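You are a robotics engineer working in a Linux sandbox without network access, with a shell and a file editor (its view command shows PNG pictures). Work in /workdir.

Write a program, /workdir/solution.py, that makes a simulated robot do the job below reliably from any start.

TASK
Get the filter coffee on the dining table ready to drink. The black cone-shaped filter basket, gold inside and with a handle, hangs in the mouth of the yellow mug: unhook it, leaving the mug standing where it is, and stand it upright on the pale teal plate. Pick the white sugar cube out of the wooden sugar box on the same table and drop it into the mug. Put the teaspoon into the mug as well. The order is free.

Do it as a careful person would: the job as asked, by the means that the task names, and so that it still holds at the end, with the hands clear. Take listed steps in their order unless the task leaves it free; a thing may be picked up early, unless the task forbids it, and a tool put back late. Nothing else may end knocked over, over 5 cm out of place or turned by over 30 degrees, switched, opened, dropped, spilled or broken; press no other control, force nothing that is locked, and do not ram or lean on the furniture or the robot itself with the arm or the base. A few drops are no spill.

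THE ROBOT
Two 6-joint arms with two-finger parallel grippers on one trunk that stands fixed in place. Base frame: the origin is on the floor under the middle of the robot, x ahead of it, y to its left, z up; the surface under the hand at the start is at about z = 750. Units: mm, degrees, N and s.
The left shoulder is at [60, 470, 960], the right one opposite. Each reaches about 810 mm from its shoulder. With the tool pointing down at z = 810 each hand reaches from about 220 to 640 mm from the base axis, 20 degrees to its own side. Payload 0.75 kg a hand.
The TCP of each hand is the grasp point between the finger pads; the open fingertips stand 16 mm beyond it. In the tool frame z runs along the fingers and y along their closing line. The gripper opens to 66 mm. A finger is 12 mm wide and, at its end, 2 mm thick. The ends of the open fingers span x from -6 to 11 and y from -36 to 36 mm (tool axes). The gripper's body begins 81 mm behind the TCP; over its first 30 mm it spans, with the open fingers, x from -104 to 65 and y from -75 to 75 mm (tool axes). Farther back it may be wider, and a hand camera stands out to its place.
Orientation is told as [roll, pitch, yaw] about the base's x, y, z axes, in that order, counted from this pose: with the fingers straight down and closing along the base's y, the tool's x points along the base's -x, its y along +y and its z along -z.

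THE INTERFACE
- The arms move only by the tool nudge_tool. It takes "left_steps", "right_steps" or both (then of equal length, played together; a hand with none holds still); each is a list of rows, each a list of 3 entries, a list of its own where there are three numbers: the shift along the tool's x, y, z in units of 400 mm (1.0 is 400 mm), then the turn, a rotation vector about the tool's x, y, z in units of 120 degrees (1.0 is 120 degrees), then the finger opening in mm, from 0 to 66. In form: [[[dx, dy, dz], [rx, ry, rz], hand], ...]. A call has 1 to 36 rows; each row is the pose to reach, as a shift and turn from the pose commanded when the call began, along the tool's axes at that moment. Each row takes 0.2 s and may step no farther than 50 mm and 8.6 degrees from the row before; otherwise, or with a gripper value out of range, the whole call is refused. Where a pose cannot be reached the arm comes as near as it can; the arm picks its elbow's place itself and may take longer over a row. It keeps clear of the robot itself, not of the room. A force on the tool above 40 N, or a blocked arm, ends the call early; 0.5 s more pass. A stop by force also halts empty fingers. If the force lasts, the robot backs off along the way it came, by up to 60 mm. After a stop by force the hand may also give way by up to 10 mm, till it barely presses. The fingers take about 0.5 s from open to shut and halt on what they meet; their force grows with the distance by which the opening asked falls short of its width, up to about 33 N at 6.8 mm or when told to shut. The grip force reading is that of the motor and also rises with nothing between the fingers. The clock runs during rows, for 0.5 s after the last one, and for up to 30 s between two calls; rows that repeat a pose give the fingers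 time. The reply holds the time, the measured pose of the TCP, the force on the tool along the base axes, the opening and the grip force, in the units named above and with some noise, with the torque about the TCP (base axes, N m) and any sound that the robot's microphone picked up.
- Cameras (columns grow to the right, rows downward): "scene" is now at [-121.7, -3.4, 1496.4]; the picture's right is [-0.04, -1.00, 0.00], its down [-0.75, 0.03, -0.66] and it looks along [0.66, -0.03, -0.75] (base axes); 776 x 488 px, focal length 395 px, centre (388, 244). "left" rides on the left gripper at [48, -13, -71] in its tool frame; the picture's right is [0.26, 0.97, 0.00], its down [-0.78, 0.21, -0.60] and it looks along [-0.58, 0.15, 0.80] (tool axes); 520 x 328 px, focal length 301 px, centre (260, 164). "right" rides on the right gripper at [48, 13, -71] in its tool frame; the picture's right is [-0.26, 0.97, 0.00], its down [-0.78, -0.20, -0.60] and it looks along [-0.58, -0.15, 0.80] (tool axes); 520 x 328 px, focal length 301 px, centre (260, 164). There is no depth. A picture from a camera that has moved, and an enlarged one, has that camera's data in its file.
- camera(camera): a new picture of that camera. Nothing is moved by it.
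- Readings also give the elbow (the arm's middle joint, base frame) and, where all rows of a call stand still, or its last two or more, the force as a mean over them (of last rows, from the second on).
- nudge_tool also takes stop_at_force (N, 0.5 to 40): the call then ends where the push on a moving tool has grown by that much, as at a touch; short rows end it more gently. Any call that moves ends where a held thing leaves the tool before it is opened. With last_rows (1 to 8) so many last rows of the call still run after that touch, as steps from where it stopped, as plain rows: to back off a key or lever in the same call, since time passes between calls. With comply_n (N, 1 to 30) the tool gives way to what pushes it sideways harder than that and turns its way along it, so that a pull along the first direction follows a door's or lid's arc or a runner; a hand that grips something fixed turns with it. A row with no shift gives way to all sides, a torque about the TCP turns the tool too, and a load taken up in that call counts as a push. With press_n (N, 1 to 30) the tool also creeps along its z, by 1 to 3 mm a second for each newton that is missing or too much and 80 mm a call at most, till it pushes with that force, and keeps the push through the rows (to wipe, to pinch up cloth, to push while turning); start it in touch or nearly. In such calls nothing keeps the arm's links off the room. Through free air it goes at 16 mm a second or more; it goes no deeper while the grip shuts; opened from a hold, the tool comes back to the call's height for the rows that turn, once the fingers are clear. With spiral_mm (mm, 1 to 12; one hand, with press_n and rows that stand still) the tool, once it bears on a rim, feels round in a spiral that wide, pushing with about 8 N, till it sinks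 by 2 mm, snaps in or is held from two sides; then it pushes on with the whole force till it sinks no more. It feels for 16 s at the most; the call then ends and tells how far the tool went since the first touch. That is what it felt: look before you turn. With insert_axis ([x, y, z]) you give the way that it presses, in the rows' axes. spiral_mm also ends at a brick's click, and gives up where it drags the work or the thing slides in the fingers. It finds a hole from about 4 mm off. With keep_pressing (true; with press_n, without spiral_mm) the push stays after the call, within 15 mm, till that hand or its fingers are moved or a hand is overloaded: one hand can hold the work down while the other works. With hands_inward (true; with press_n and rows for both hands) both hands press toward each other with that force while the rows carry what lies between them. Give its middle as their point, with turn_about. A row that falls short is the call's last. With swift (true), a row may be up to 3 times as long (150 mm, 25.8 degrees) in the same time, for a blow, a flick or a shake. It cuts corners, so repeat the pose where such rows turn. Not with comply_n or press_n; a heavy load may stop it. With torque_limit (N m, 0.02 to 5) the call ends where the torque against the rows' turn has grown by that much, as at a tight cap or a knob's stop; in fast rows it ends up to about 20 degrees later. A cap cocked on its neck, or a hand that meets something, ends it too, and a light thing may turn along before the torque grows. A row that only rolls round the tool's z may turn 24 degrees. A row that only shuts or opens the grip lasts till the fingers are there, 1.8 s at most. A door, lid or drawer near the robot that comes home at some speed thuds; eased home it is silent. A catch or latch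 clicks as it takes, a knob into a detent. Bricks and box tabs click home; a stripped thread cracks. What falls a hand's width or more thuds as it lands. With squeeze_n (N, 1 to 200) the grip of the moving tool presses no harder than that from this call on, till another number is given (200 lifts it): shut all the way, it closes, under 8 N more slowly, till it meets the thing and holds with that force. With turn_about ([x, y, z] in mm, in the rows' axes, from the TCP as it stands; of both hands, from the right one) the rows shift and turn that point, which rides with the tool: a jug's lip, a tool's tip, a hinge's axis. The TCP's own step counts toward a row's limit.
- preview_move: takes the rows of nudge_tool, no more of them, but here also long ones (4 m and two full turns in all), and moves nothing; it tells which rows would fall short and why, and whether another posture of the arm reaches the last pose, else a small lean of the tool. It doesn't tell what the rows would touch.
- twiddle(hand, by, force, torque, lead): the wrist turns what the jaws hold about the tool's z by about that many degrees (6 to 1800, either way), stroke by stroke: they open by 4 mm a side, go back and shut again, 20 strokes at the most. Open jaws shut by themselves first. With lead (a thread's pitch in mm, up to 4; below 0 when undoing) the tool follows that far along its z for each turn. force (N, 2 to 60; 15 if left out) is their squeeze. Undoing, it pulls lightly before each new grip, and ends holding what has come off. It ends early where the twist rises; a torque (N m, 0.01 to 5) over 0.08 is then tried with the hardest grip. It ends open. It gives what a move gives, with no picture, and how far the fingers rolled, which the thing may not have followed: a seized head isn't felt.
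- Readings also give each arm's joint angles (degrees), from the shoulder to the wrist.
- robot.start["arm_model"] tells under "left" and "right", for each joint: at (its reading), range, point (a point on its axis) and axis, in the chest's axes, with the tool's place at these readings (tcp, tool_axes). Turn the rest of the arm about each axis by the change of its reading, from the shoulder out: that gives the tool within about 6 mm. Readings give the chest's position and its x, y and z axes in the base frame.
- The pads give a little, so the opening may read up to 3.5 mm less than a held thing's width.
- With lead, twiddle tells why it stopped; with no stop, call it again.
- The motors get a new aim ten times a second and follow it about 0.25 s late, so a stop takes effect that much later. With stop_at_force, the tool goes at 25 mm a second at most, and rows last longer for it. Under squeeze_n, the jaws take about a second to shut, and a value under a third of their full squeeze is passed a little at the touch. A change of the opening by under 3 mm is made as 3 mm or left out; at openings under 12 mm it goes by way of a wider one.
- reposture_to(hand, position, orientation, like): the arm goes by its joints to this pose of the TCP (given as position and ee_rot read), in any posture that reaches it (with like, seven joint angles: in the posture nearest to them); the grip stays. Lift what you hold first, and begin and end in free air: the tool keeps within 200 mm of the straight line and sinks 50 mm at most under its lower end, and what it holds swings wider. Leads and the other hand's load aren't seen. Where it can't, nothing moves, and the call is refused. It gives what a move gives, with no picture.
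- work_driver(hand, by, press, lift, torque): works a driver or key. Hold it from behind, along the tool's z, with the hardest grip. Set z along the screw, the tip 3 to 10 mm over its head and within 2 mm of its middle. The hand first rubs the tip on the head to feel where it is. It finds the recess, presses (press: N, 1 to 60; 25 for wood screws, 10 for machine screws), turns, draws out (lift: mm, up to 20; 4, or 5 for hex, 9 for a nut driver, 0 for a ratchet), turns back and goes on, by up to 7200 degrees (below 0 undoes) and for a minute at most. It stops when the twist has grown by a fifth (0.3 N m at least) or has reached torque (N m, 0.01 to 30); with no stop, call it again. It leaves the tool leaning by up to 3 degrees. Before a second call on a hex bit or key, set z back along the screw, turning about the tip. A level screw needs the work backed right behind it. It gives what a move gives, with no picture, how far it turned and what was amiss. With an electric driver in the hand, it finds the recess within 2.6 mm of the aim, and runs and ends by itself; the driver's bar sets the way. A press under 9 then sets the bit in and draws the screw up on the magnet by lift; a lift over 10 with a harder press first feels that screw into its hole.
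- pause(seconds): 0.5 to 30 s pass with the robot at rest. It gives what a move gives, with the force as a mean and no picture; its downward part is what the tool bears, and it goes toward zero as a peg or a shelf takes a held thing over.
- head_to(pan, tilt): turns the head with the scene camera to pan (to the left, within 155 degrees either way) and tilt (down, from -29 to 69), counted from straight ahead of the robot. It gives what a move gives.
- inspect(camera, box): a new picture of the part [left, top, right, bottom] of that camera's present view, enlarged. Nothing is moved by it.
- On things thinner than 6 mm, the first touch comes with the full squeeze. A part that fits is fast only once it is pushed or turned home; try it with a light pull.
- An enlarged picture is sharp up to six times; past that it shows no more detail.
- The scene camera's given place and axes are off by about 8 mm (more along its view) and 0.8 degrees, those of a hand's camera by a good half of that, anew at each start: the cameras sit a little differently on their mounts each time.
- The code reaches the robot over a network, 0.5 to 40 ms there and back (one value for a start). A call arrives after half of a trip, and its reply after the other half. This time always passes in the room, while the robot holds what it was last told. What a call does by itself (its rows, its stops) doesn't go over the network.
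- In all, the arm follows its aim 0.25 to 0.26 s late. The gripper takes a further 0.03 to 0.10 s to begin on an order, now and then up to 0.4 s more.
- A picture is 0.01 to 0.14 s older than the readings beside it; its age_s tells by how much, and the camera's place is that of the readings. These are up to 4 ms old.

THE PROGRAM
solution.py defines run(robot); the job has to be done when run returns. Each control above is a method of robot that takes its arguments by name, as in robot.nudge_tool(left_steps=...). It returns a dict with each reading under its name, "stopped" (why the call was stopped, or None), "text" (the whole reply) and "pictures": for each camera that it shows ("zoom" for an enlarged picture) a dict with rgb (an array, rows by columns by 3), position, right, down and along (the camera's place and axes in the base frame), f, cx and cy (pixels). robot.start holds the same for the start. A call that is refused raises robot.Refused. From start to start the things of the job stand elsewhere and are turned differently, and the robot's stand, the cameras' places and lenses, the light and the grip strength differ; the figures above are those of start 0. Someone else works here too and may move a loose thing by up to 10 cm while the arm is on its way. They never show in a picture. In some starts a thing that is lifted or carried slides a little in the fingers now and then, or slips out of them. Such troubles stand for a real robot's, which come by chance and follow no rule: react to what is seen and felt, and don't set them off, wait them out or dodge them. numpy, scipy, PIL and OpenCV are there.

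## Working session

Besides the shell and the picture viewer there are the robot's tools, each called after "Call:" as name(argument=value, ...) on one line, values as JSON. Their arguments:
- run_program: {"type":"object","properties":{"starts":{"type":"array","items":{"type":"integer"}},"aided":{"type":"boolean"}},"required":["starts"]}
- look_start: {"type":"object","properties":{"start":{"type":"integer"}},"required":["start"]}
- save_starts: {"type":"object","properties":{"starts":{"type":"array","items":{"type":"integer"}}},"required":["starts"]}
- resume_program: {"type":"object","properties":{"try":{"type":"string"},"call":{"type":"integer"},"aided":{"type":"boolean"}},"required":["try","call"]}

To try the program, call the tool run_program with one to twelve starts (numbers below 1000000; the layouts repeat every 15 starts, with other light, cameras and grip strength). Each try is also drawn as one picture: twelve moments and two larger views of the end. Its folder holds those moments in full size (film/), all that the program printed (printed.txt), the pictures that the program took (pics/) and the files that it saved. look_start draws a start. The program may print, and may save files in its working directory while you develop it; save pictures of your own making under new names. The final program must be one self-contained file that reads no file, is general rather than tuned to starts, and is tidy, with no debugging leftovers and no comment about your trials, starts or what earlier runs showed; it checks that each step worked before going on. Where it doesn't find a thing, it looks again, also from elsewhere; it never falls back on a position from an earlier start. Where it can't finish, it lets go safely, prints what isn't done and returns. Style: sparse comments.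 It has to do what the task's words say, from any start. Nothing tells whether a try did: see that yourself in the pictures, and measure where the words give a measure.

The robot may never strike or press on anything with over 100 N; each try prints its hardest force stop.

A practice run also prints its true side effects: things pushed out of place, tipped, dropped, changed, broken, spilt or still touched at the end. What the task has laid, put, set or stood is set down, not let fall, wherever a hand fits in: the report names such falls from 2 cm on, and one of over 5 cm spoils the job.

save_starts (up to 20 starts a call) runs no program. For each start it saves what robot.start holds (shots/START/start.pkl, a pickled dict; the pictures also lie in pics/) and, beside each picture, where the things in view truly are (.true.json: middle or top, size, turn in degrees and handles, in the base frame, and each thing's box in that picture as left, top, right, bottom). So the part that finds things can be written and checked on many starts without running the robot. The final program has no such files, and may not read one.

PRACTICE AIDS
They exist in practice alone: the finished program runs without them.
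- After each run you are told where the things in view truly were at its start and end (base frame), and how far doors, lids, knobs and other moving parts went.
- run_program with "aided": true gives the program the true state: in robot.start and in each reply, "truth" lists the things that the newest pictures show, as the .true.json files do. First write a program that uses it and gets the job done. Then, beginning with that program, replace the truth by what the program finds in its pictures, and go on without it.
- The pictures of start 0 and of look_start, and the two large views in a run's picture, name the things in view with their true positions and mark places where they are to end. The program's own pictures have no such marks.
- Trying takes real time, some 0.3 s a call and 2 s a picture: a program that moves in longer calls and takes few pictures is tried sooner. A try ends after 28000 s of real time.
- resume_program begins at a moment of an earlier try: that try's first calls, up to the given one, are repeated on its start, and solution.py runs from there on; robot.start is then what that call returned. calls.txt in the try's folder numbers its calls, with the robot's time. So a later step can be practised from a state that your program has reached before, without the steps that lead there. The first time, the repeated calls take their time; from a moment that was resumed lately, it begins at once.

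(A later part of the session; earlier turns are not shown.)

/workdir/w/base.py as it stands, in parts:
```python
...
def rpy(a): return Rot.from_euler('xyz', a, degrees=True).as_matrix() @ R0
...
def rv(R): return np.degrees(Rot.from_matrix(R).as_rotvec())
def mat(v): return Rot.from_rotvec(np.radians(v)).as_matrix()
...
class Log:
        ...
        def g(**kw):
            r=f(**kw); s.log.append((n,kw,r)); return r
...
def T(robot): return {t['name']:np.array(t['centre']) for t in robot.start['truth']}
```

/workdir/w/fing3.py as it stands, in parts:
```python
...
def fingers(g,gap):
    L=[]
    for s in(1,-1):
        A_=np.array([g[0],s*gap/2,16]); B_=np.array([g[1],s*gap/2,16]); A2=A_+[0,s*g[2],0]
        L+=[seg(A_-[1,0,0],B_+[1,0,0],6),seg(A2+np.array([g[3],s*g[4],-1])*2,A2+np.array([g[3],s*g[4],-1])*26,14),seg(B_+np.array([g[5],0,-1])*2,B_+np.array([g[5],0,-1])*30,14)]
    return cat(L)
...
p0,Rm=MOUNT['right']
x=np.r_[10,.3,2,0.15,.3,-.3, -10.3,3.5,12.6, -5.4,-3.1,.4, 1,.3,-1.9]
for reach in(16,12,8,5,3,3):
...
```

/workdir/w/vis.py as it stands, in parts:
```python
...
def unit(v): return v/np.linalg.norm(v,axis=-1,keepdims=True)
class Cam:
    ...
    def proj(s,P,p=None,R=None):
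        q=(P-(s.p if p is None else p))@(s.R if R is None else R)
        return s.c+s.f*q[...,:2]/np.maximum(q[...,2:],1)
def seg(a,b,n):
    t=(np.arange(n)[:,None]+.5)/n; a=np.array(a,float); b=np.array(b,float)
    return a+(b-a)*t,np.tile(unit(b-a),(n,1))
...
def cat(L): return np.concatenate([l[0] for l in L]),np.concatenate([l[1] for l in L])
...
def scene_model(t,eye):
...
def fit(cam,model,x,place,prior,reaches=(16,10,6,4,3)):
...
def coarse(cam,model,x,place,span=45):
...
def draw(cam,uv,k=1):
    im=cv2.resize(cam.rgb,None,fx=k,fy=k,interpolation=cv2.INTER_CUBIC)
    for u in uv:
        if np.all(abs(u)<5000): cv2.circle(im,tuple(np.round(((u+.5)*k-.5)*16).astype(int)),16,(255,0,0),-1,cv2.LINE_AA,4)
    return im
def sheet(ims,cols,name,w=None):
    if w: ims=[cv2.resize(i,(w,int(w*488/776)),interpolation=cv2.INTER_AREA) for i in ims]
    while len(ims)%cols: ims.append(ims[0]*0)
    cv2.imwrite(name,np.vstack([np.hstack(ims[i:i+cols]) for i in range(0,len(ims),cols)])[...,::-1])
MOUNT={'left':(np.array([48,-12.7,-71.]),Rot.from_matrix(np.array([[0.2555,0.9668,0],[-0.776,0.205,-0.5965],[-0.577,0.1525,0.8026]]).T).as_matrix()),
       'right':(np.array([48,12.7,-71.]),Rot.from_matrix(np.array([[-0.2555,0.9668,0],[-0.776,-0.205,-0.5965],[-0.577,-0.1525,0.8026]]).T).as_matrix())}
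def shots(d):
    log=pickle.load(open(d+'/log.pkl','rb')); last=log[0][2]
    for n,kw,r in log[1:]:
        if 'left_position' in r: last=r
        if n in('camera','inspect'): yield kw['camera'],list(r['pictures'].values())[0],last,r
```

View /workdir/w/a.png

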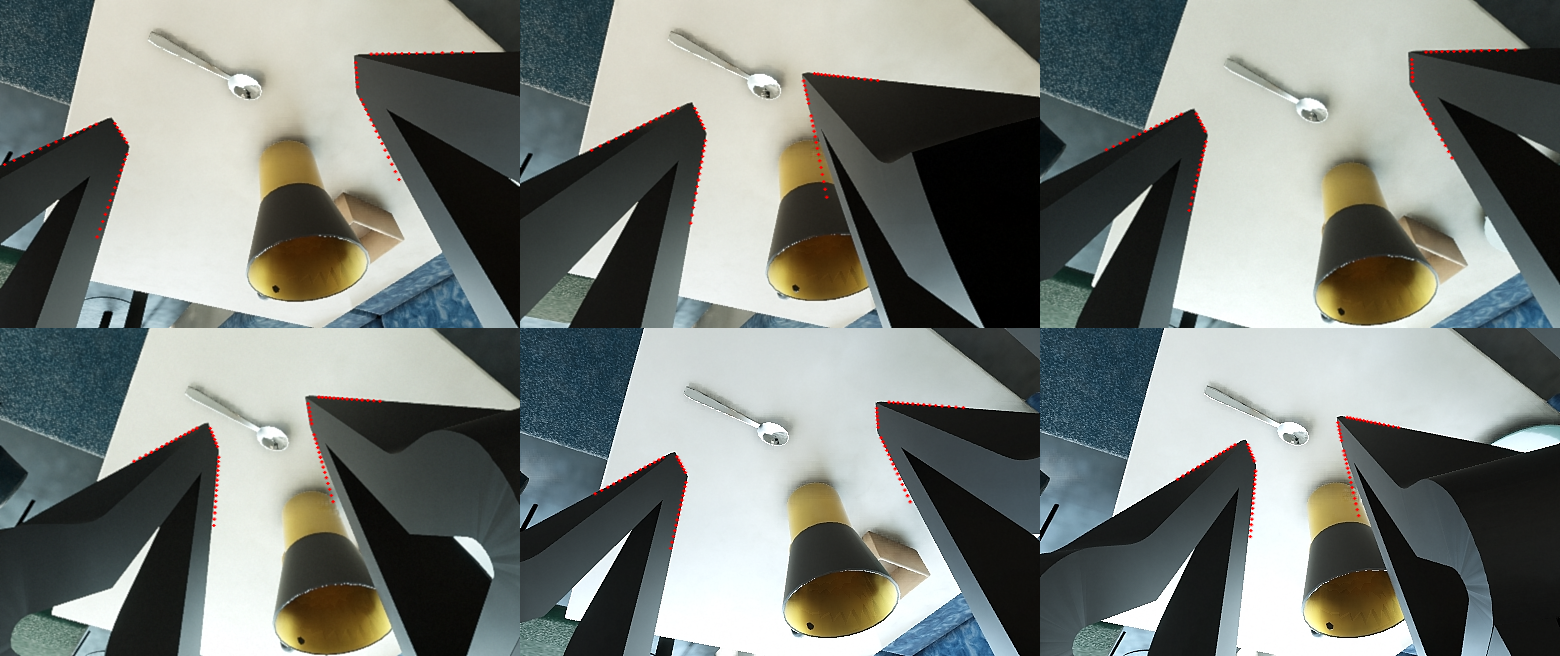

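```bash
cd /workdir; python3 - <<'EOF'
s=open('w/fing3.py').read()
s=s.replace("np.array([g[5],0,-1])*2,B_+np.array([g[5],0,-1])*30","np.array([g[5],s*g[15],-1])*2,B_+np.array([g[5],s*g[15],-1])*30").replace("1,.3,-1.9]","1,.3,-1.9,0]").replace("-.3, -10.3","-.15, -10.3")
open('w/fing3.py','w').write(s)
EOF
python3 w/fing3.py
```

```text
[10.    0.61  2.82  0.2   0.39 -0.44 -9.93  4.23 12.55 -4.91 -2.81  0.76
  1.25  0.74 -1.3   0.16] 0.48140135814685
[ 10.     0.3    2.41   0.21   0.43  -0.56 -10.21   4.13  12.87  -5.11
  -2.88   0.71   1.03   0.73  -1.45   0.23] 0.529017740094234
[ 10.     0.37   2.57   0.21   0.43  -0.47 -10.17   4.13  12.87  -5.03
  -2.72   0.59   1.16   0.87  -1.67   0.17] 0.41358043421464447
[ 10.     0.5    2.49   0.21   0.43  -0.37 -10.13   4.06  12.78  -5.15
  -2.76   0.85   1.13   0.91  -1.66   0.1 ] 0.18905305575847065
[ 10.     0.5    2.46   0.21   0.42  -0.37 -10.12   4.04  12.79  -5.18
  -2.77   0.9    1.12   0.9   -1.64   0.1 ] 0.1370695975501242
[ 10.     0.5    2.45   0.21   0.42  -0.37 -10.12   4.04  12.79  -5.18
  -2.77   0.89   1.12   0.9   -1.64   0.1 ] 0.13556608495070716
```

View /workdir/w/a.png

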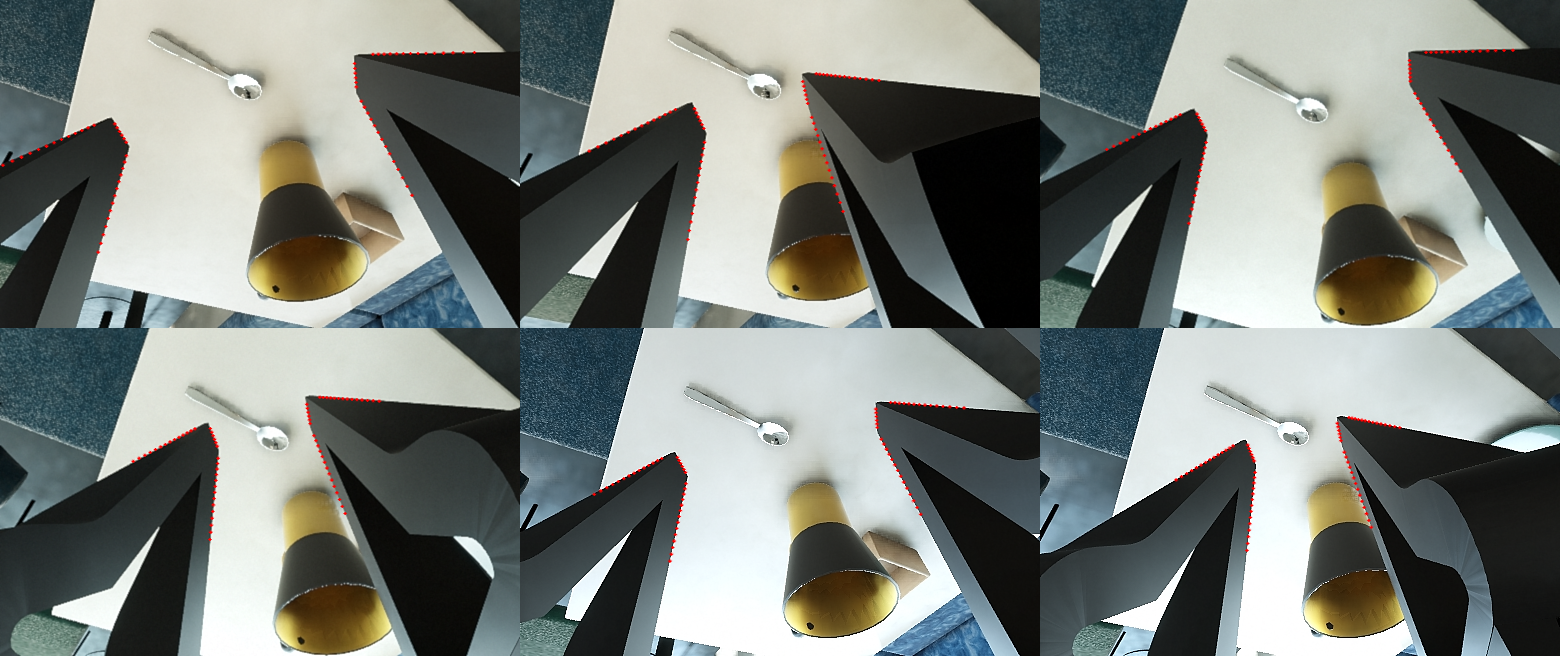

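```bash
cd /workdir; cat >> w/vis.py <<'EOF'
def fingers(gap,ax=10):
    L=[]
    for s in(1,-1):
        A_=np.array([ax,s*gap/2,16]); B_=A_-[9.5,0,0]; A2=A_+[0,s*2.45,0]; da=np.array([.21,s*.42,-1]); db=np.array([-.37,s*.1,-1])
        L+=[seg(A_-[1,0,0],B_+[1,0,0],8),seg(A2+da*2,A2+da*24,14),seg(B_+db*2,B_+db*26,14)]
    return cat(L)
def mount(cam,side,gap):
    p0,Rm=MOUNT[side]; P,Tn=fingers(gap)
    lum=cam.img.mean(-1); lum=cv2.GaussianBlur(lum,(0,0),1.5)
    g=np.array([(a,b,c) for a in np.arange(-12,12.1,1) for b in np.arange(-12,12.1,1) for c in np.arange(-26,26.1,2)])@Rm.T
    uv=cam.proj(P[None]-g[:,None],p0,Rm); t=unit(cam.proj(P+Tn,p0,Rm)-cam.proj(P,p0,Rm)); n=np.c_[-t[:,1],t[:,0]]
    ins=cam.proj(np.c_[np.full(len(P),4),np.sign(P[:,1])*(gap/2+4),P[:,2]-4],p0,Rm)-cam.proj(P,p0,Rm); n*=-np.sign((ins*n).sum(1))[:,None]
    a,b=[cv2.remap(lum,(uv+k*n).astype(np.float32),None,cv2.INTER_LINEAR,borderMode=cv2.BORDER_REPLICATE) for k in(3,-3)]
    x=g[np.clip(a-b,-.1,.5).sum(1).argmax()]
    return fit(cam,lambda p:(P,Tn),x,lambda x:(p0+x,Rm),lambda x:x/30,(5,3,3))
def mask_fingers(cam,side,gap,m):
    p0,Rm=MOUNT[side]
    for s in(1,-1):
        A_=np.array([10,s*gap/2,16]); B_=A_-[9.5,0,0]; A2=A_+[0,s*2.45,0]; da=np.array([.21,s*.42,-1]); db=np.array([-.37,s*.1,-1])
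        a,a2,b,fa,fb=cam.proj(np.array([A_,A2,B_,A2+da*20,B_+db*20]),p0+m,Rm)
        poly=np.array([a,a2,a2+unit(fa-a2)*1500,b+unit(fb-b)*1500,b]).round().astype(np.int32)
        cv2.fillPoly(cam.free,[poly],0); cv2.polylines(cam.free,[poly],True,0,7)
EOF
cat > w/t1.py <<'EOF'
exec(open('/workdir/w/vis.py').read())
M={'left':[],'right':[]}
for i in range(20):
    s=pickle.load(open(f'shots/{i}/start.pkl','rb')); o=[]
    for side in M:
        x,n,N,sd=mount(Cam(s['pictures'][side]),side,66); M[side].append(x); o+=[x,MOUNT[side][1].T@x,n]
    print(i,*o)
for side in M: print(np.mean(M[side],0),np.std(np.array(M[side])@MOUNT[side][1],0))
EOF
python3 w/t1.py
cat > w/t2.py <<'EOF'
exec(open('/workdir/w/vis.py').read())
ims=[]
for d in sys.argv[1:]:
    print(d); mm={}
    for side,p,last,r in shots(d):
        if side=='scene':
            t={t['name']:np.array(t['centre']) for t in r['truth']}; continue
        if last[side+'_finger_gap']<60: continue
        cam=Cam(p); R=rpy(last[side+'_ee_rot']); tcp=np.array(last[side+'_position'])
        if side not in mm: mm[side]=mount(cam,side,66)[0]
        mask_fingers(cam,side,66,mm[side]); p0,Rm=MOUNT[side]
        Rc=cam.R; R=Rc@Rm.T
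        tip=np.array([5,0,16.]); tw=tcp+R@tip
        def place(x):
            Rt=mat(x[3:])@R
            return tw+x[:3]+Rt@(p0+mm[side]-tip),Rt@Rm
        model=lambda e:scene_model(t,e)
        pc,Rc=coarse(cam,model,np.zeros(6),place)
        Rt=Rc@Rm.T; x=np.r_[pc-Rt@(p0+mm[side]-tip)-tw,rv(Rt@R.T)]
        x,n,N,sd=fit(cam,model,x,place,lambda x:np.r_[x[:3]/20,x[3:]/8],(10,8,6,4,3,3))
        print(side[0],tcp,'q',np.array(last[side+'_joint angles'])[[0,1,3,4,5,6]].round().astype(int),'dtip',x[:3],'rot',x[3:],'tool',R.T@x[3:],n,N,'sd %.1f %.1f'%(sd[:3].max(),sd[3:].max()))
        ims.append(draw(cam,cam.proj(model(place(x)[0])[0],*place(x))))
sheet(ims[:12],3,'w/a.png')
EOF
python3 w/t2.py runs/004_start*
```

```text
0 [-2.7  4.3 15.7] [ 3.5 -6.4 14.8] 50 [-14.7   6.3  25.7] [ 9.8 -5.2 28.1] 44
1 [-0.7  2.2  8.7] [ 2.  -4.2  7.8] 49 [-11.1  -3.3  20. ] [-0.4 -2.6 22.9] 40
2 [-2.1  4.2  6.9] [ 3.5 -1.7  7.4] 42 [ 6.3 -0.5 -3.8] [-2.1 -2.5 -6.6] 68
3 [-3.1  4.9 10.2] [ 4.  -2.7 10.7] 40 [ 0.7 -0.9 -1. ] [-1.1  0.2 -1.1] 51
4 [-4.5 -0.3  9.9] [-1.4 -2.5 10.5] 40 [-3.1 -0.7 20.4] [ 0.1 -9.6 18.3] 43
5 [ 8.1  3.5 -0. ] [ 5.4 -5.5 -4.1] 49 [-1.8 -3.5 -0.9] [-2.9  2.7  0.9] 72
6 [-2.7  6.4 18.6] [ 5.5 -7.7 17.5] 40 [ 3.5 -0.1 -7.4] [-1.   1.7 -7.9] 55
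7 [-4.2  7.5 15.6] [ 6.2 -4.5 16. ] 49 [-8.8  0.8 20.4] [ 3.  -5.5 21.3] 55
8 [4.5 1.3 3.2] [ 2.4 -5.1  0.2] 72 [-5.9  2.9 16.3] [ 4.3 -5.7 16. ] 44
9 [12.  -2.2 -5.3] [  0.9  -6.6 -11.5] 72 [-0.9 -1.9 19.9] [ -1.6 -10.8  16.8] 44
10 [ 3.1 -3.4  0.6] [-2.5 -3.5 -1.8] 72 [-8.6  1.2 20.4] [ 3.3 -5.7 21.1] 47
11 [-5.8  4.  14.9] [ 2.4 -3.6 15.9] 40 [-7.3 -3.3 16.6] [-1.3 -3.5 18. ] 55
12 [0.7 4.  3.9] [ 4.1 -2.1  3.3] 40 [-0.8 -1.6 19.4] [ -1.4 -10.6  16.3] 48
13 [0.6 4.  8.2] [ 4.1 -4.6  6.9] 49 [ 6.3  4.7 -9.9] [  3.    0.1 -12.3] 53
14 [-7.6  1.  14.7] [-1.  -2.7 16.4] 46 [ 2.   1.5 15.9] [  1.  -11.4  11.4] 43
15 [-0.9  2.4  0.6] [2.1 0.9 1.4] 42 [ 4.2 -1.8  4.4] [-2.9 -5.5  1.4] 72
16 [ 2.1  4.1 10.7] [ 4.5 -7.2  8. ] 49 [ 1.9 -5.   7.7] [-5.3 -5.   5.8] 71
17 [-4.3  2.1 12. ] [ 1.  -3.3 12.4] 69 [ 1.6  2.7 -5.6] [ 2.3  1.5 -5.8] 72
18 [-0.6  7.9 11. ] [ 7.5 -4.5 10.4] 39 [-4.5 -5.8  0.7] [-4.5  4.3  4.1] 50
19 [ 0.7  1.5 12.7] [ 1.6 -7.9 10. ] 53 [-3.1 -0.3 20.8] [  0.5 -10.   18.5] 50
[-0.4  3.   8.6] [2.5 2.2 7.5]
[-2.2 -0.4 10. ] [ 3.4  4.7 11.7]
runs/004_start0
l [ 352.7  204.4 1030.2] q [42  7 87  0 86 22] dtip [ 4.9  7.5 17.8] rot [ 1.8 -0.6 -0.8] tool [-1.9  0.   0.8] 90 118 sd 2.3 0.4
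l [383.1 144.3 980.2] q [45 21 77  0 82 45] dtip [ 4.7  7.4 14.9] rot [ 1.8 -1.  -0.7] tool [-1.8 -1.   0.7] 88 113 sd 1.0 0.2
l [431.6 141.3 930.5] q [42 30 71  0 79 42] dtip [ 5.1 -4.4  4.6] rot [ 5.5 -2.3  1.3] tool [-5.5 -2.3 -1.3] 65 99 sd 0.8 0.3
l [434.8 140.8 874.2] q [44 30 82 -7 62 47] dtip [11.   6.8 -4.5] rot [ 3.2 -4.  -1.3] tool [-3.  -4.1  1.7] 49 78 sd 0.7 0.3
l [395.7 140.6 876.6] q [ 52  21 101 -26  47  69] dtip [11.2  2.3 -0.3] rot [ 2.7 -3.2 -1.2] tool [-2.  -3.2  2.1] 52 85 sd 0.8 0.3
l [393.6 143.3 911.9] q [ 53  18  99 -25  52  66] dtip [ 5.1 -8.7  5.6] rot [ 4.7 -2.5  1.8] tool [-5.  -2.5  0.2] 50 80 sd 1.3 0.4
l [396.7 138.4 895.8] q [ 53  19 101 -27  47  69] dtip [11.3  3.9 -2.9] rot [ 2.6 -3.9 -1.3] tool [-1.8 -3.8  2.4] 50 79 sd 1.0 0.3
l [396.7 138.  866.3] q [ 53  22 103 -29  43  72] dtip [-2.4 -3.3 13.5] rot [ 2.6 -1.4 -1.5] tool [-1.7 -1.4  2.5] 78 95 sd 0.7 0.2
l [392.4 143.8 872.1] q [ 53  21 102 -28  46  70] dtip [-2.  -2.5 13.3] rot [ 2.5 -1.5 -1.6] tool [-1.7 -1.5  2.5] 76 96 sd 1.0 0.3
l [410.3 220.1 913.8] q [ 36  14 101   0  57   0] dtip [-0.5 -2.1 15.3] rot [ 4.6 -0.3 -1.1] tool [-3.8  2.4  1.6] 85 101 sd 0.8 0.2
l [414.4 247.2 920.6] q [ 31   2 120   5  29  -8] dtip [-6.3 -3.  13.2] rot [ 4.7  0.  -1.7] tool [-2.6  2.8  3.3] 86 102 sd 0.7 0.2
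l [551.8 307.8 928.1] q [ 14  33  68  11  77 -78] dtip [-1.9 -1.3  3.8] rot [3.4 0.4 1.5] tool [ 0.1  3.4 -1.5] 76 139 sd 1.0 0.2
l [553.  260.7 929.1] q [ 19  36  62  10  79 -72] dtip [ 1.5 -2.3 -3.1] rot [ 2.3 -1.1  0.7] tool [-1.2  2.3 -0.5] 73 124 sd 1.0 0.2
l [506.6 190.  963.4] q [  30   18   90    7   45 -103] dtip [ 2.3 -0.5  5.5] rot [ 4.1 -0.3  0.8] tool [2.4 3.4 0.8] 93 147 sd 0.7 0.2
l [505.3 189.7 963.2] q [  30   17   90    7   45 -163] dtip [-12.2   4.7  12. ] rot [-0.4 -2.5 -4.4] tool [-1.9  1.3  4.5] 55 137 sd 1.0 0.3
l [504.1 188.6 963. ] q [  31   17   90    6   45 -175] dtip [-5.1 -4.3 22.3] rot [ 7.3 -4.1  1.1] tool [7.9 0.9 2.9] 74 123 sd 1.0 0.3
l [504.1 187.4 964.6] q [  31   17   90    6   45 -175] dtip [-4.5 -4.4 21.9] rot [ 7.2 -3.9  1.1] tool [7.7 0.6 2.9] 85 123 sd 0.8 0.2
r [ 302.6 -204.2 1018.5] q [48  1 97  0 82  3] dtip [25.7  7.8 -3.8] rot [ 3.9 -0.3  3.5] tool [-2.6 -2.9 -3.5] 143 220 sd 0.6 0.1
r [ 340.6 -163.2  999.4] q [48  5 96  0 69  3] dtip [ 6.7 25.5 -3.4] rot [ 4.3 -0.9 -4.9] tool [-1.5 -3.7  5.2] 118 200 sd 0.5 0.2
r [ 345.8 -159.6  940.2] q [ 48   5 110  -1  47   3] dtip [26.9  4.1  5.4] rot [ 2.9 -0.6  4.9] tool [-3.1 -2.4 -4.1] 115 206 sd 0.5 0.2
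r [ 276.5 -228.7  894.7] q [ 49 -11 142  -6  20   9] dtip [18.1 -0.1  5.3] rot [ 1.8 -3.   3.3] tool [-0.9 -3.4 -3.2] 133 216 sd 1.2 0.3
r [ 471.9 -278.   897.8] q [ 16  20  96  23  59 -85] dtip [11.9  7.9  4.3] rot [ 1.3 -2.3 -2.5] tool [ 3.  -1.3  1.5] 137 253 sd 0.7 0.2
r [ 277.5 -228.7  993.2] q [ 48 -11 116   0  65   3] dtip [26.   7.9  1.2] rot [ 3.3 -0.4  3. ] tool [-2.5 -2.6 -2.6] 143 220 sd 0.8 0.2
r [ 302.1 -202.4 1017.8] q [48  0 98  0 81  3] dtip [26.2  7.5 -4. ] rot [ 3.9 -0.3  3.6] tool [-2.6 -3.  -3.5] 139 220 sd 0.6 0.1
r [ 303.7 -201.4 1019.4] q [48  1 97  0 82  3] dtip [31.6  2.3 -3.2] rot [ 3.8 -0.2  5.5] tool [-2.6 -2.8 -5.5] 143 220 sd 0.6 0.1
runs/004_start1
l [ 403.2  205.1 1030.9] q [38 15 76  0 89 18] dtip [-1.2 12.3 15.4] rot [-4.1  0.8 -1.6] tool [ 4.2 -0.6  1.6] 108 126 sd 2.0 0.4
l [433.2 143.8 979.5] q [41 29 64  0 87 41] dtip [-0.5 -6.1 12. ] rot [-0.7  0.1  0. ] tool [ 0.7  0.1 -0. ] 97 130 sd 1.0 0.2
l [481.3 140.7 929.6] q [38 40 55  0 86 38] dtip [ 1.2 -9.1  3. ] rot [ 1.1 -1.3  1.8] tool [-1.1 -1.3 -1.8] 68 110 sd 0.9 0.2
l [484.  142.9 870.3] q [40 38 70 -7 67 42] dtip [-2.5 -5.6 10.1] rot [-1.1 -1.3  0.4] tool [ 1.  -1.3 -0.6] 75 96 sd 0.7 0.3
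l [443.5 141.8 874. ] q [ 48  27  92 -25  48  62] dtip [ 0.8 -5.8  6.2] rot [-0.1  0.3  1.8] tool [-0.6  0.3 -1.6] 65 102 sd 0.9 0.2
l [443.4 142.2 909.3] q [ 48  24  90 -23  54  59] dtip [-0.4 -9.   4.4] rot [ 0.7 -0.2  2. ] tool [-1.4 -0.1 -1.5] 77 108 sd 0.8 0.2
l [447.2 137.7 896.8] q [ 48  24  92 -25  49  62] dtip [-0.6 -8.7  6.8] rot [ 0.8 -0.1  2.2] tool [-1.7 -0.1 -1.6] 70 108 sd 1.0 0.3
l [447.  137.9 866.4] q [ 48  27  94 -27  44  65] dtip [-0.5 -7.3  7.2] rot [0.5 0.  2.2] tool [-1.4 -0.  -1.8] 61 103 sd 0.9 0.2
l [442.5 143.4 869.7] q [ 48  27  93 -25  48  62] dtip [-0.6 -5.5  4.7] rot [-0.1 -0.   1.6] tool [-0.6  0.  -1.5] 64 101 sd 0.8 0.2
l [460.5 220.8 912. ] q [32 21 90  1 61 -4] dtip [-3.2 -6.3 17.3] rot [0.1 0.9 0.3] tool [ 0.4  0.7 -0.3] 95 114 sd 0.7 0.2
l [464.5 249.2 917.1] q [ 27  10 111   8  32 -14] dtip [-4.2 -4.1 16.3] rot [ 1.3  0.2 -0.1] tool [-0.8  0.9  0.5] 84 93 sd 0.7 0.2
l [603.1 307.1 928.5] q [ 13  46  43  10  88 -77] dtip [-9.1 -0.1 18.1] rot [ 0.5 -2.1  2.6] tool [-2.6  0.5 -2.1] 91 159 sd 0.8 0.2
l [602.5 260.6 929.4] q [ 18  51  34  10  91 -72] dtip [-4.5 -4.9 13.2] rot [ 0.9 -0.2  1.6] tool [-0.5  0.9 -1.6] 95 162 sd 0.7 0.2
l [556.3 191.9 961.2] q [  27   26   77    8   50 -106] dtip [-5.2 -3.   5.5] rot [0.1 0.1 3.5] tool [ 0.1  1.7 -3.1] 108 166 sd 0.5 0.1
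l [555.6 190.2 960.7] q [  27   26   77    8   50 -166] dtip [-12.    3.3  -2. ] rot [-5.   0.  -5.3] tool [-6.7 -0.3  2.8] 52 144 sd 1.1 0.4
l [555.1 189.7 960.7] q [  28   26   77    8   50 -175] dtip [ 7.3 -2.1  8.9] rot [ 1.5  1.7 -0.4] tool [ 0.7 -2.2  0.4] 77 144 sd 0.6 0.2
l [554.  188.9 960.9] q [  28   26   77    8   50 -176] dtip [-3.1 -1.1 11. ] rot [ 1.4 -1.1 -0.4] tool [1.3 0.5 1.2] 73 144 sd 0.7 0.2
r [ 352.6 -205.4 1013.1] q [43  8 89 -1 84 -2] dtip [ 3.9 16.9 -6.9] rot [ 2.2  1.9 -5.3] tool [-3.  -0.1  5.3] 119 220 sd 0.9 0.2
r [ 392.7 -165.8  991.9] q [43 13 86 -1 72 -2] dtip [ 9.6 10.5 -6.2] rot [ 1.8  2.  -3.8] tool [-2.1  0.2  4.1] 125 210 sd 0.5 0.2
r [ 394.5 -161.9  931.8] q [ 43  12 102   0  49  -2] dtip [26.5 -3.4  0.6] rot [0.4 2.1 2.8] tool [-2.5  1.2 -2.2] 117 215 sd 0.5 0.1
r [ 325.1 -233.5  889.8] q [ 41  -4 136   3  21  -7] dtip [ 31.1 -10.4  -2.3] rot [-0.3  0.4  3.7] tool [-1.8  0.4 -3.2] 123 220 sd 1.3 0.2
r [ 521.5 -282.5  894.4] q [ 15  29  83  20  65 -83] dtip [14.   5.5  3.9] rot [1.8 2.1 0.2] tool [-2.  -1.7  0.5] 144 261 sd 0.6 0.1
r [ 329.4 -229.3  987.2] q [ 42  -4 109   0  66  -3] dtip [ 7.7 21.3 -6.3] rot [ 1.3  1.4 -4.6] tool [-1.2  0.2  4.8] 113 220 sd 1.0 0.2
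r [ 352.8 -204.  1012.2] q [43  8 89 -1 83 -2] dtip [ 8.1 14.8 -8.8] rot [ 2.4  1.7 -3.8] tool [-2.9 -0.5  3.7] 132 220 sd 0.8 0.2
r [ 354.1 -201.7 1013. ] q [43  8 88 -1 84 -2] dtip [ 6.7 16.7 -6.7] rot [ 2.   2.1 -4.4] tool [-2.9  0.1  4.4] 121 220 sd 0.7 0.2
runs/004_start6
l [ 354.4  153.6 1028.2] q [47 14 77  0 88 27] dtip [-1.8 -1.8  8.5] rot [-0.2 -0.1 -6.9] tool [ 0.1 -0.2  6.9] 112 178 sd 0.9 0.2
l [384.6  94.8 979.3] q [49 29 64  0 87 49] dtip [  0.4 -11.3  13.9] rot [ 2.   0.9 -5.2] tool [-2.   1.   5.2] 81 109 sd 1.5 0.4
l [431.1  93.7 929.3] q [45 38 58  0 84 45] dtip [ 1.6  1.  16.3] rot [-0.7  1.5 -7.2] tool [0.7 1.5 7.2] 70 80 sd 1.3 0.4
l [434.3  92.6 871.2] q [48 37 71 -8 67 50] dtip [-1.4  0.7 13.2] rot [ 0.5  1.5 -7.1] tool [0.5 1.4 7.1] 69 80 sd 0.7 0.3
l [396.8  92.1 874.7] q [ 56  28  90 -26  53  70] dtip [-4.7 -0.1  9.9] rot [ 2.8  1.  -6. ] tool [-0.1  0.8  6.7] 72 83 sd 0.8 0.2
l [392.6  94.  907.9] q [ 57  25  88 -25  57  68] dtip [ -2.7 -16.1   9.1] rot [ 6.8  1.1 -1.2] tool [-5.6  1.1  3.9] 52 88 sd 1.0 0.3
l [395.   88.1 896.1] q [ 57  26  90 -26  53  71] dtip [-5.   0.3 11.5] rot [ 3.   0.8 -5.9] tool [-0.2  0.8  6.6] 75 87 sd 1.0 0.3
l [394.3  88.8 867. ] q [ 57  28  92 -28  48  73] dtip [-4.7 -0.7  9.7] rot [ 3.2  0.4 -5.7] tool [-0.4  0.5  6.5] 75 86 sd 0.8 0.2
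l [392.9  94.2 869.4] q [ 57  28  91 -27  52  71] dtip [-4.9 -1.6  9.6] rot [ 3.1  0.7 -5.8] tool [-0.5  0.5  6.5] 74 85 sd 0.8 0.2
l [411.1 170.4 913.3] q [41 19 93 -1 60  6] dtip [-2.7 -4.6 13.5] rot [ 2.2  0.  -6.6] tool [-0.8  1.3  6.8] 103 136 sd 0.6 0.2
l [413.5 198.7 919.9] q [ 38   7 114  -3  30   5] dtip [-4.7 -0.9 14.1] rot [ 3.8 -1.2 -5.6] tool [-0.6  1.3  6.7] 94 126 sd 0.6 0.1
l [551.  258.8 928.2] q [ 20  36  62  10  79 -72] dtip [-20.7  -2.6  13.9] rot [ 1.1 -4.3 -2.8] tool [-3.8  1.1  3.6] 86 140 sd 0.8 0.2
l [551.4 208.7 927.9] q [ 25  41  54  10  81 -67] dtip [-16.4  -2.1  16. ] rot [ 1.5 -3.1 -2.6] tool [-2.5  1.6  3.1] 75 145 sd 0.7 0.2
l [507.2 139.9 961.7] q [ 36  23  82   3  48 -96] dtip [-4.6  0.3  6.9] rot [ 3.2 -1.1 -2.4] tool [1.3 1.7 3.6] 97 155 sd 0.4 0.1
l [505.3 139.3 962.1] q [  36   22   82    3   47 -156] dtip [-2.7  1.2 11.4] rot [ 3.8 -2.1 -5.9] tool [ 1.2 -0.3  7.2] 83 146 sd 0.6 0.2
l [504.2 140.2 961.9] q [  36   22   82    3   47 -170] dtip [-0.3 -8.7 33. ] rot [ 9.5 -3.2 -3.5] tool [ 7.3 -1.9  7.5] 66 119 sd 1.2 0.4
l [503.6 137.2 963.3] q [  36   22   82    2   47 -170] dtip [  0.7 -10.   32.8] rot [ 9.9 -3.  -3.7] tool [ 7.4 -2.3  7.8] 69 119 sd 1.5 0.5
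r [ 304.5 -250.6 1020.5] q [ 42  -6 104   0  81  -3] dtip [ 9.1 18.8 -7.3] rot [ 4.4  2.8 -3.6] tool [-5.1 -1.1  3.7] 118 223 sd 0.7 0.2
r [ 340.5 -212.   996.9] q [ 42  -1 104   0  68  -2] dtip [24.6  2.6 -2.9] rot [3.3 3.1 2.2] tool [-4.8 -0.1 -1.4] 132 220 sd 0.5 0.1
r [ 344.8 -208.7  940.2] q [ 42  -1 117   1  45  -4] dtip [22.6  3.5  1.5] rot [ 2.6  2.6 -0.4] tool [-3.4  0.   1.6] 99 194 sd 0.7 0.3
r [ 275.3 -274.5  896.1] q [ 41 -18 148   6  21  -9] dtip [24.8 -4.1  5.9] rot [ 1.8  2.3 -0.8] tool [-2.1  0.4  2.2] 123 197 sd 1.3 0.3
r [ 470.3 -327.5  898. ] q [ 10  18 100  24  60 -91] dtip [29.1  9.1  6.4] rot [3.7 1.5 0.2] tool [-1.5 -3.7  0.3] 156 230 sd 0.8 0.2
r [ 279.5 -281.   993.6] q [ 40 -18 122   1  66  -6] dtip [27.4  2.6 -0.3] rot [3.3 2.9 1.9] tool [-4.7 -0.3 -1.1] 139 221 sd 0.9 0.2
r [ 303.6 -253.4 1016.8] q [ 42  -6 106   0  80  -3] dtip [ 4.8 24.7 -7.9] rot [ 4.6  2.8 -5.3] tool [-5.1 -1.3  5.4] 121 222 sd 0.8 0.2
r [ 304.6 -251.5 1018.2] q [ 42  -6 105   0  81  -3] dtip [ 3.9 24.7 -5.9] rot [ 4.1  2.9 -5.5] tool [-4.9 -0.9  5.5] 122 222 sd 0.7 0.2
```

View /workdir/w/a.png

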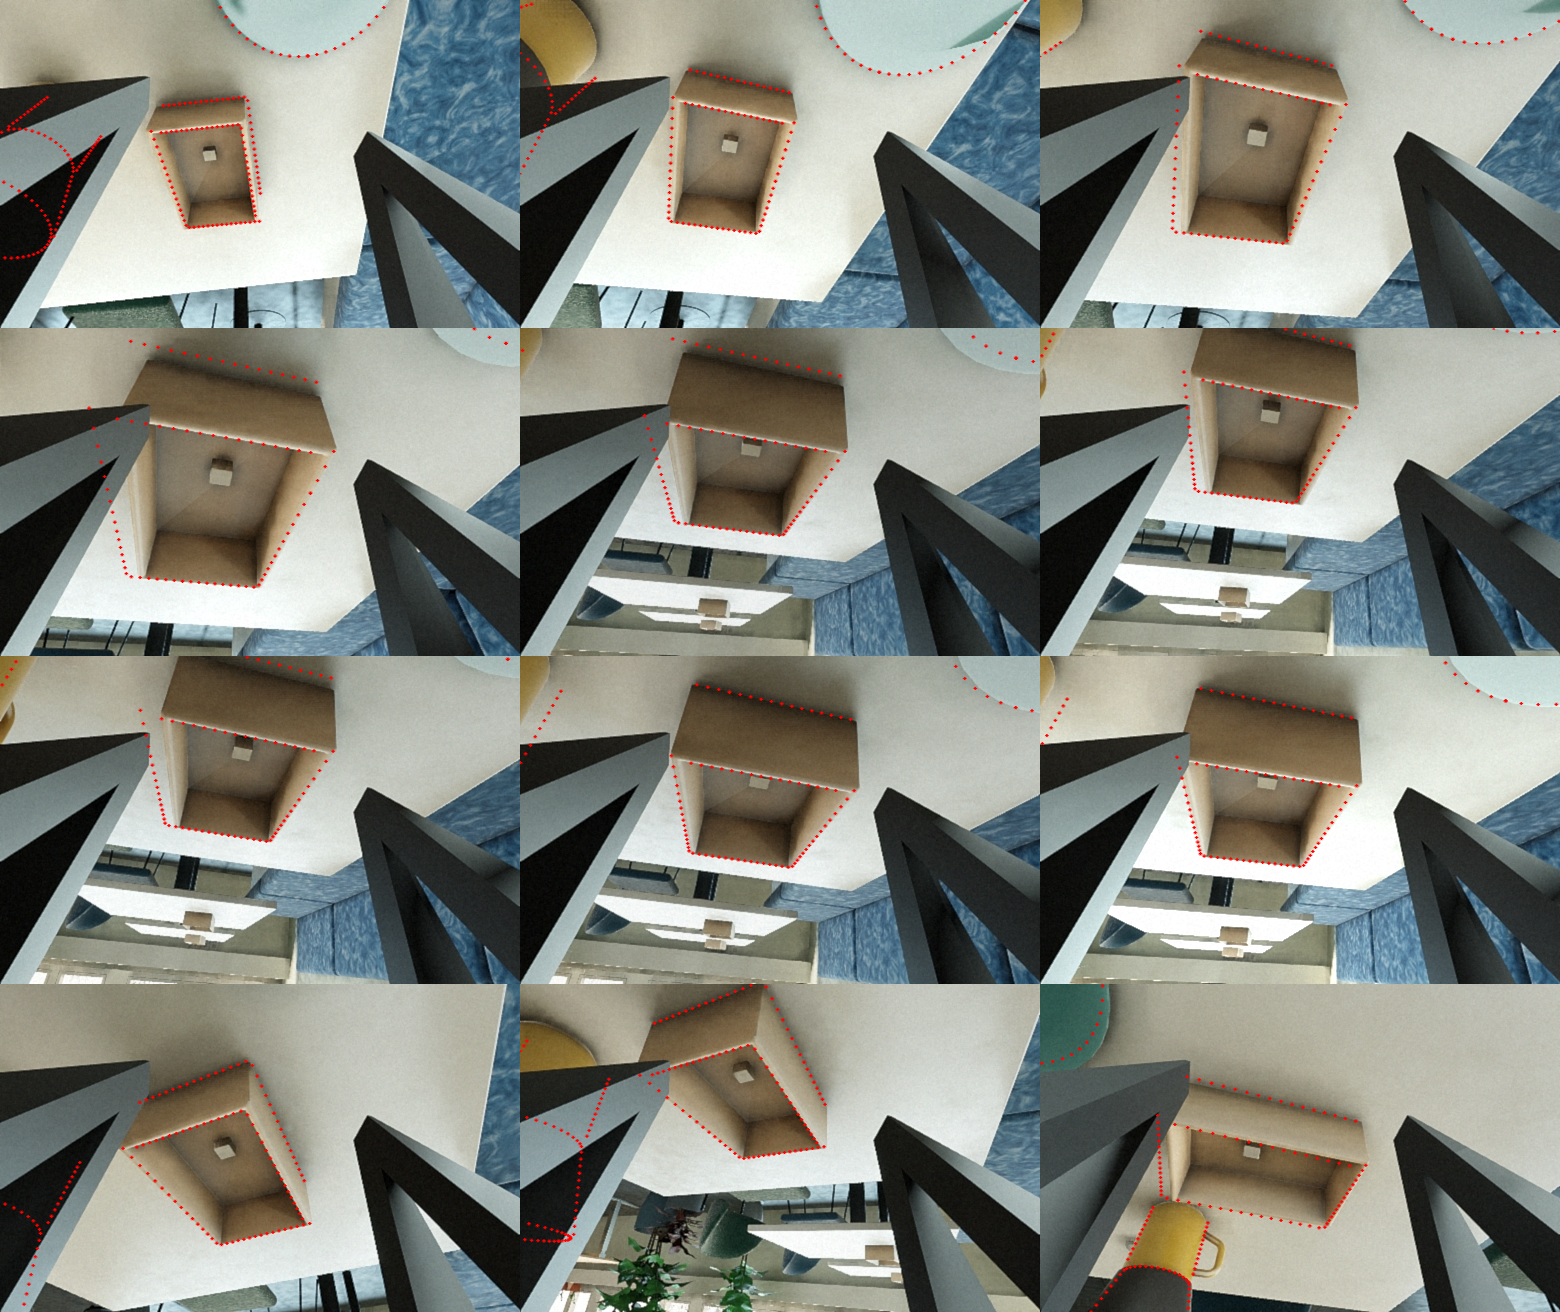

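```bash
cd /workdir; python3 - <<'EOF'
s=open('w/vis.py').read()
a=s.index("    ins=cam.proj("); b=s.index("    a,b=[cv2.remap(lum")
s=s[:a]+"""    u0=cam.proj(P,p0,Rm); half=len(P)//2
    ins=np.repeat([u0[:half].mean(0),u0[half:].mean(0)],half,0)-u0; n*=-np.sign((ins*n).sum(1))[:,None]
"""+s[b:]
open('w/vis.py','w').write(s)
EOF
python3 w/t1.py
cat > w/t3.py <<'EOF'
exec(open('/workdir/w/vis.py').read())
import json
def load(f):
    p=json.load(open(f+'.json')); p['rgb']=cv2.imread(f+'.png')[...,::-1].copy(); return Cam(p)
t={x['name']:np.array(x['centre']) for x in json.load(open('shots/0/pics/000_scene.true.json'))['things']}
cam=load('runs/002_start0/pics/003_scene')
place=lambda x:(cam.p+x[:3],mat(x[3:])@cam.R)
model=lambda e:scene_model(t,e)
x,n,N,sd=fit(cam,model,np.zeros(6),place,lambda x:np.r_[x[:3]/8,x[3:]/.8],(8,6,4,3,3,2)); print(x,n,N,sd)
ims=[]
for k in (4,5,7):
    c=load(f'runs/002_start0/pics/00{k}_zoom'); ims.append(draw(c,c.proj(model(cam.p)[0],*place(x))))
ims.append(draw(cam,cam.proj(model(cam.p)[0],*place(x))))
sheet(ims,2,'w/a.png')
EOF
python3 w/t3.py
```

```text
0 [-2.7  4.3 15.7] [ 3.5 -6.4 14.8] 50 [-14.7   6.3  25.7] [ 9.8 -5.2 28.1] 44
1 [-0.7  2.2  8.7] [ 2.  -4.2  7.8] 49 [-11.1  -3.3  20. ] [-0.4 -2.6 22.9] 40
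2 [-2.1  4.2  6.9] [ 3.5 -1.7  7.4] 42 [ 6.3 -0.5 -3.8] [-2.1 -2.5 -6.6] 68
3 [-3.1  4.9 10.2] [ 4.  -2.7 10.7] 40 [ 0.7 -0.9 -1. ] [-1.1  0.2 -1.1] 51
4 [-4.5 -0.3  9.9] [-1.4 -2.5 10.5] 40 [-3.1 -0.7 20.4] [ 0.1 -9.6 18.3] 43
5 [ 8.1  3.5 -0. ] [ 5.4 -5.5 -4.1] 49 [-1.8 -3.5 -0.9] [-2.9  2.7  0.9] 72
6 [-2.7  6.4 18.6] [ 5.5 -7.7 17.5] 40 [ 3.5 -0.1 -7.4] [-1.   1.7 -7.9] 55
7 [-4.2  7.5 15.6] [ 6.2 -4.5 16. ] 49 [-8.8  0.8 20.4] [ 3.  -5.5 21.3] 55
8 [4.5 1.3 3.2] [ 2.4 -5.1  0.2] 72 [-5.9  2.9 16.3] [ 4.3 -5.7 16. ] 44
9 [12.  -2.2 -5.3] [  0.9  -6.6 -11.5] 72 [-0.9 -1.9 19.9] [ -1.6 -10.8  16.8] 44
10 [ 3.1 -3.4  0.6] [-2.5 -3.5 -1.8] 72 [-8.6  1.2 20.4] [ 3.3 -5.7 21.1] 47
11 [-5.8  4.  14.9] [ 2.4 -3.6 15.9] 40 [-7.3 -3.3 16.6] [-1.3 -3.5 18. ] 55
12 [0.7 4.  3.9] [ 4.1 -2.1  3.3] 40 [-0.8 -1.6 19.4] [ -1.4 -10.6  16.3] 48
13 [0.6 4.  8.2] [ 4.1 -4.6  6.9] 49 [ 6.3  4.7 -9.9] [  3.    0.1 -12.3] 53
14 [-7.6  1.  14.7] [-1.  -2.7 16.4] 46 [ 2.   1.5 15.9] [  1.  -11.4  11.4] 43
15 [-0.9  2.4  0.6] [2.1 0.9 1.4] 42 [ 4.2 -1.8  4.4] [-2.9 -5.5  1.4] 72
16 [ 2.1  4.1 10.7] [ 4.5 -7.2  8. ] 49 [ 1.9 -5.   7.7] [-5.3 -5.   5.8] 71
17 [-4.3  2.1 12. ] [ 1.  -3.3 12.4] 69 [ 1.6  2.7 -5.6] [ 2.3  1.5 -5.8] 72
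18 [-0.6  7.9 11. ] [ 7.5 -4.5 10.4] 39 [-4.5 -5.8  0.7] [-4.5  4.3  4.1] 50
19 [ 0.7  1.5 12.7] [ 1.6 -7.9 10. ] 53 [-3.1 -0.3 20.8] [  0.5 -10.   18.5] 50
[-0.4  3.   8.6] [2.5 2.2 7.5]
[-2.2 -0.4 10. ] [ 3.4  4.7 11.7]
[ 4.   5.9 34.2 -1.3  0.7  0.8] 217 280 [2.1 3.1 1.6 0.2 0.1 0.1]
```

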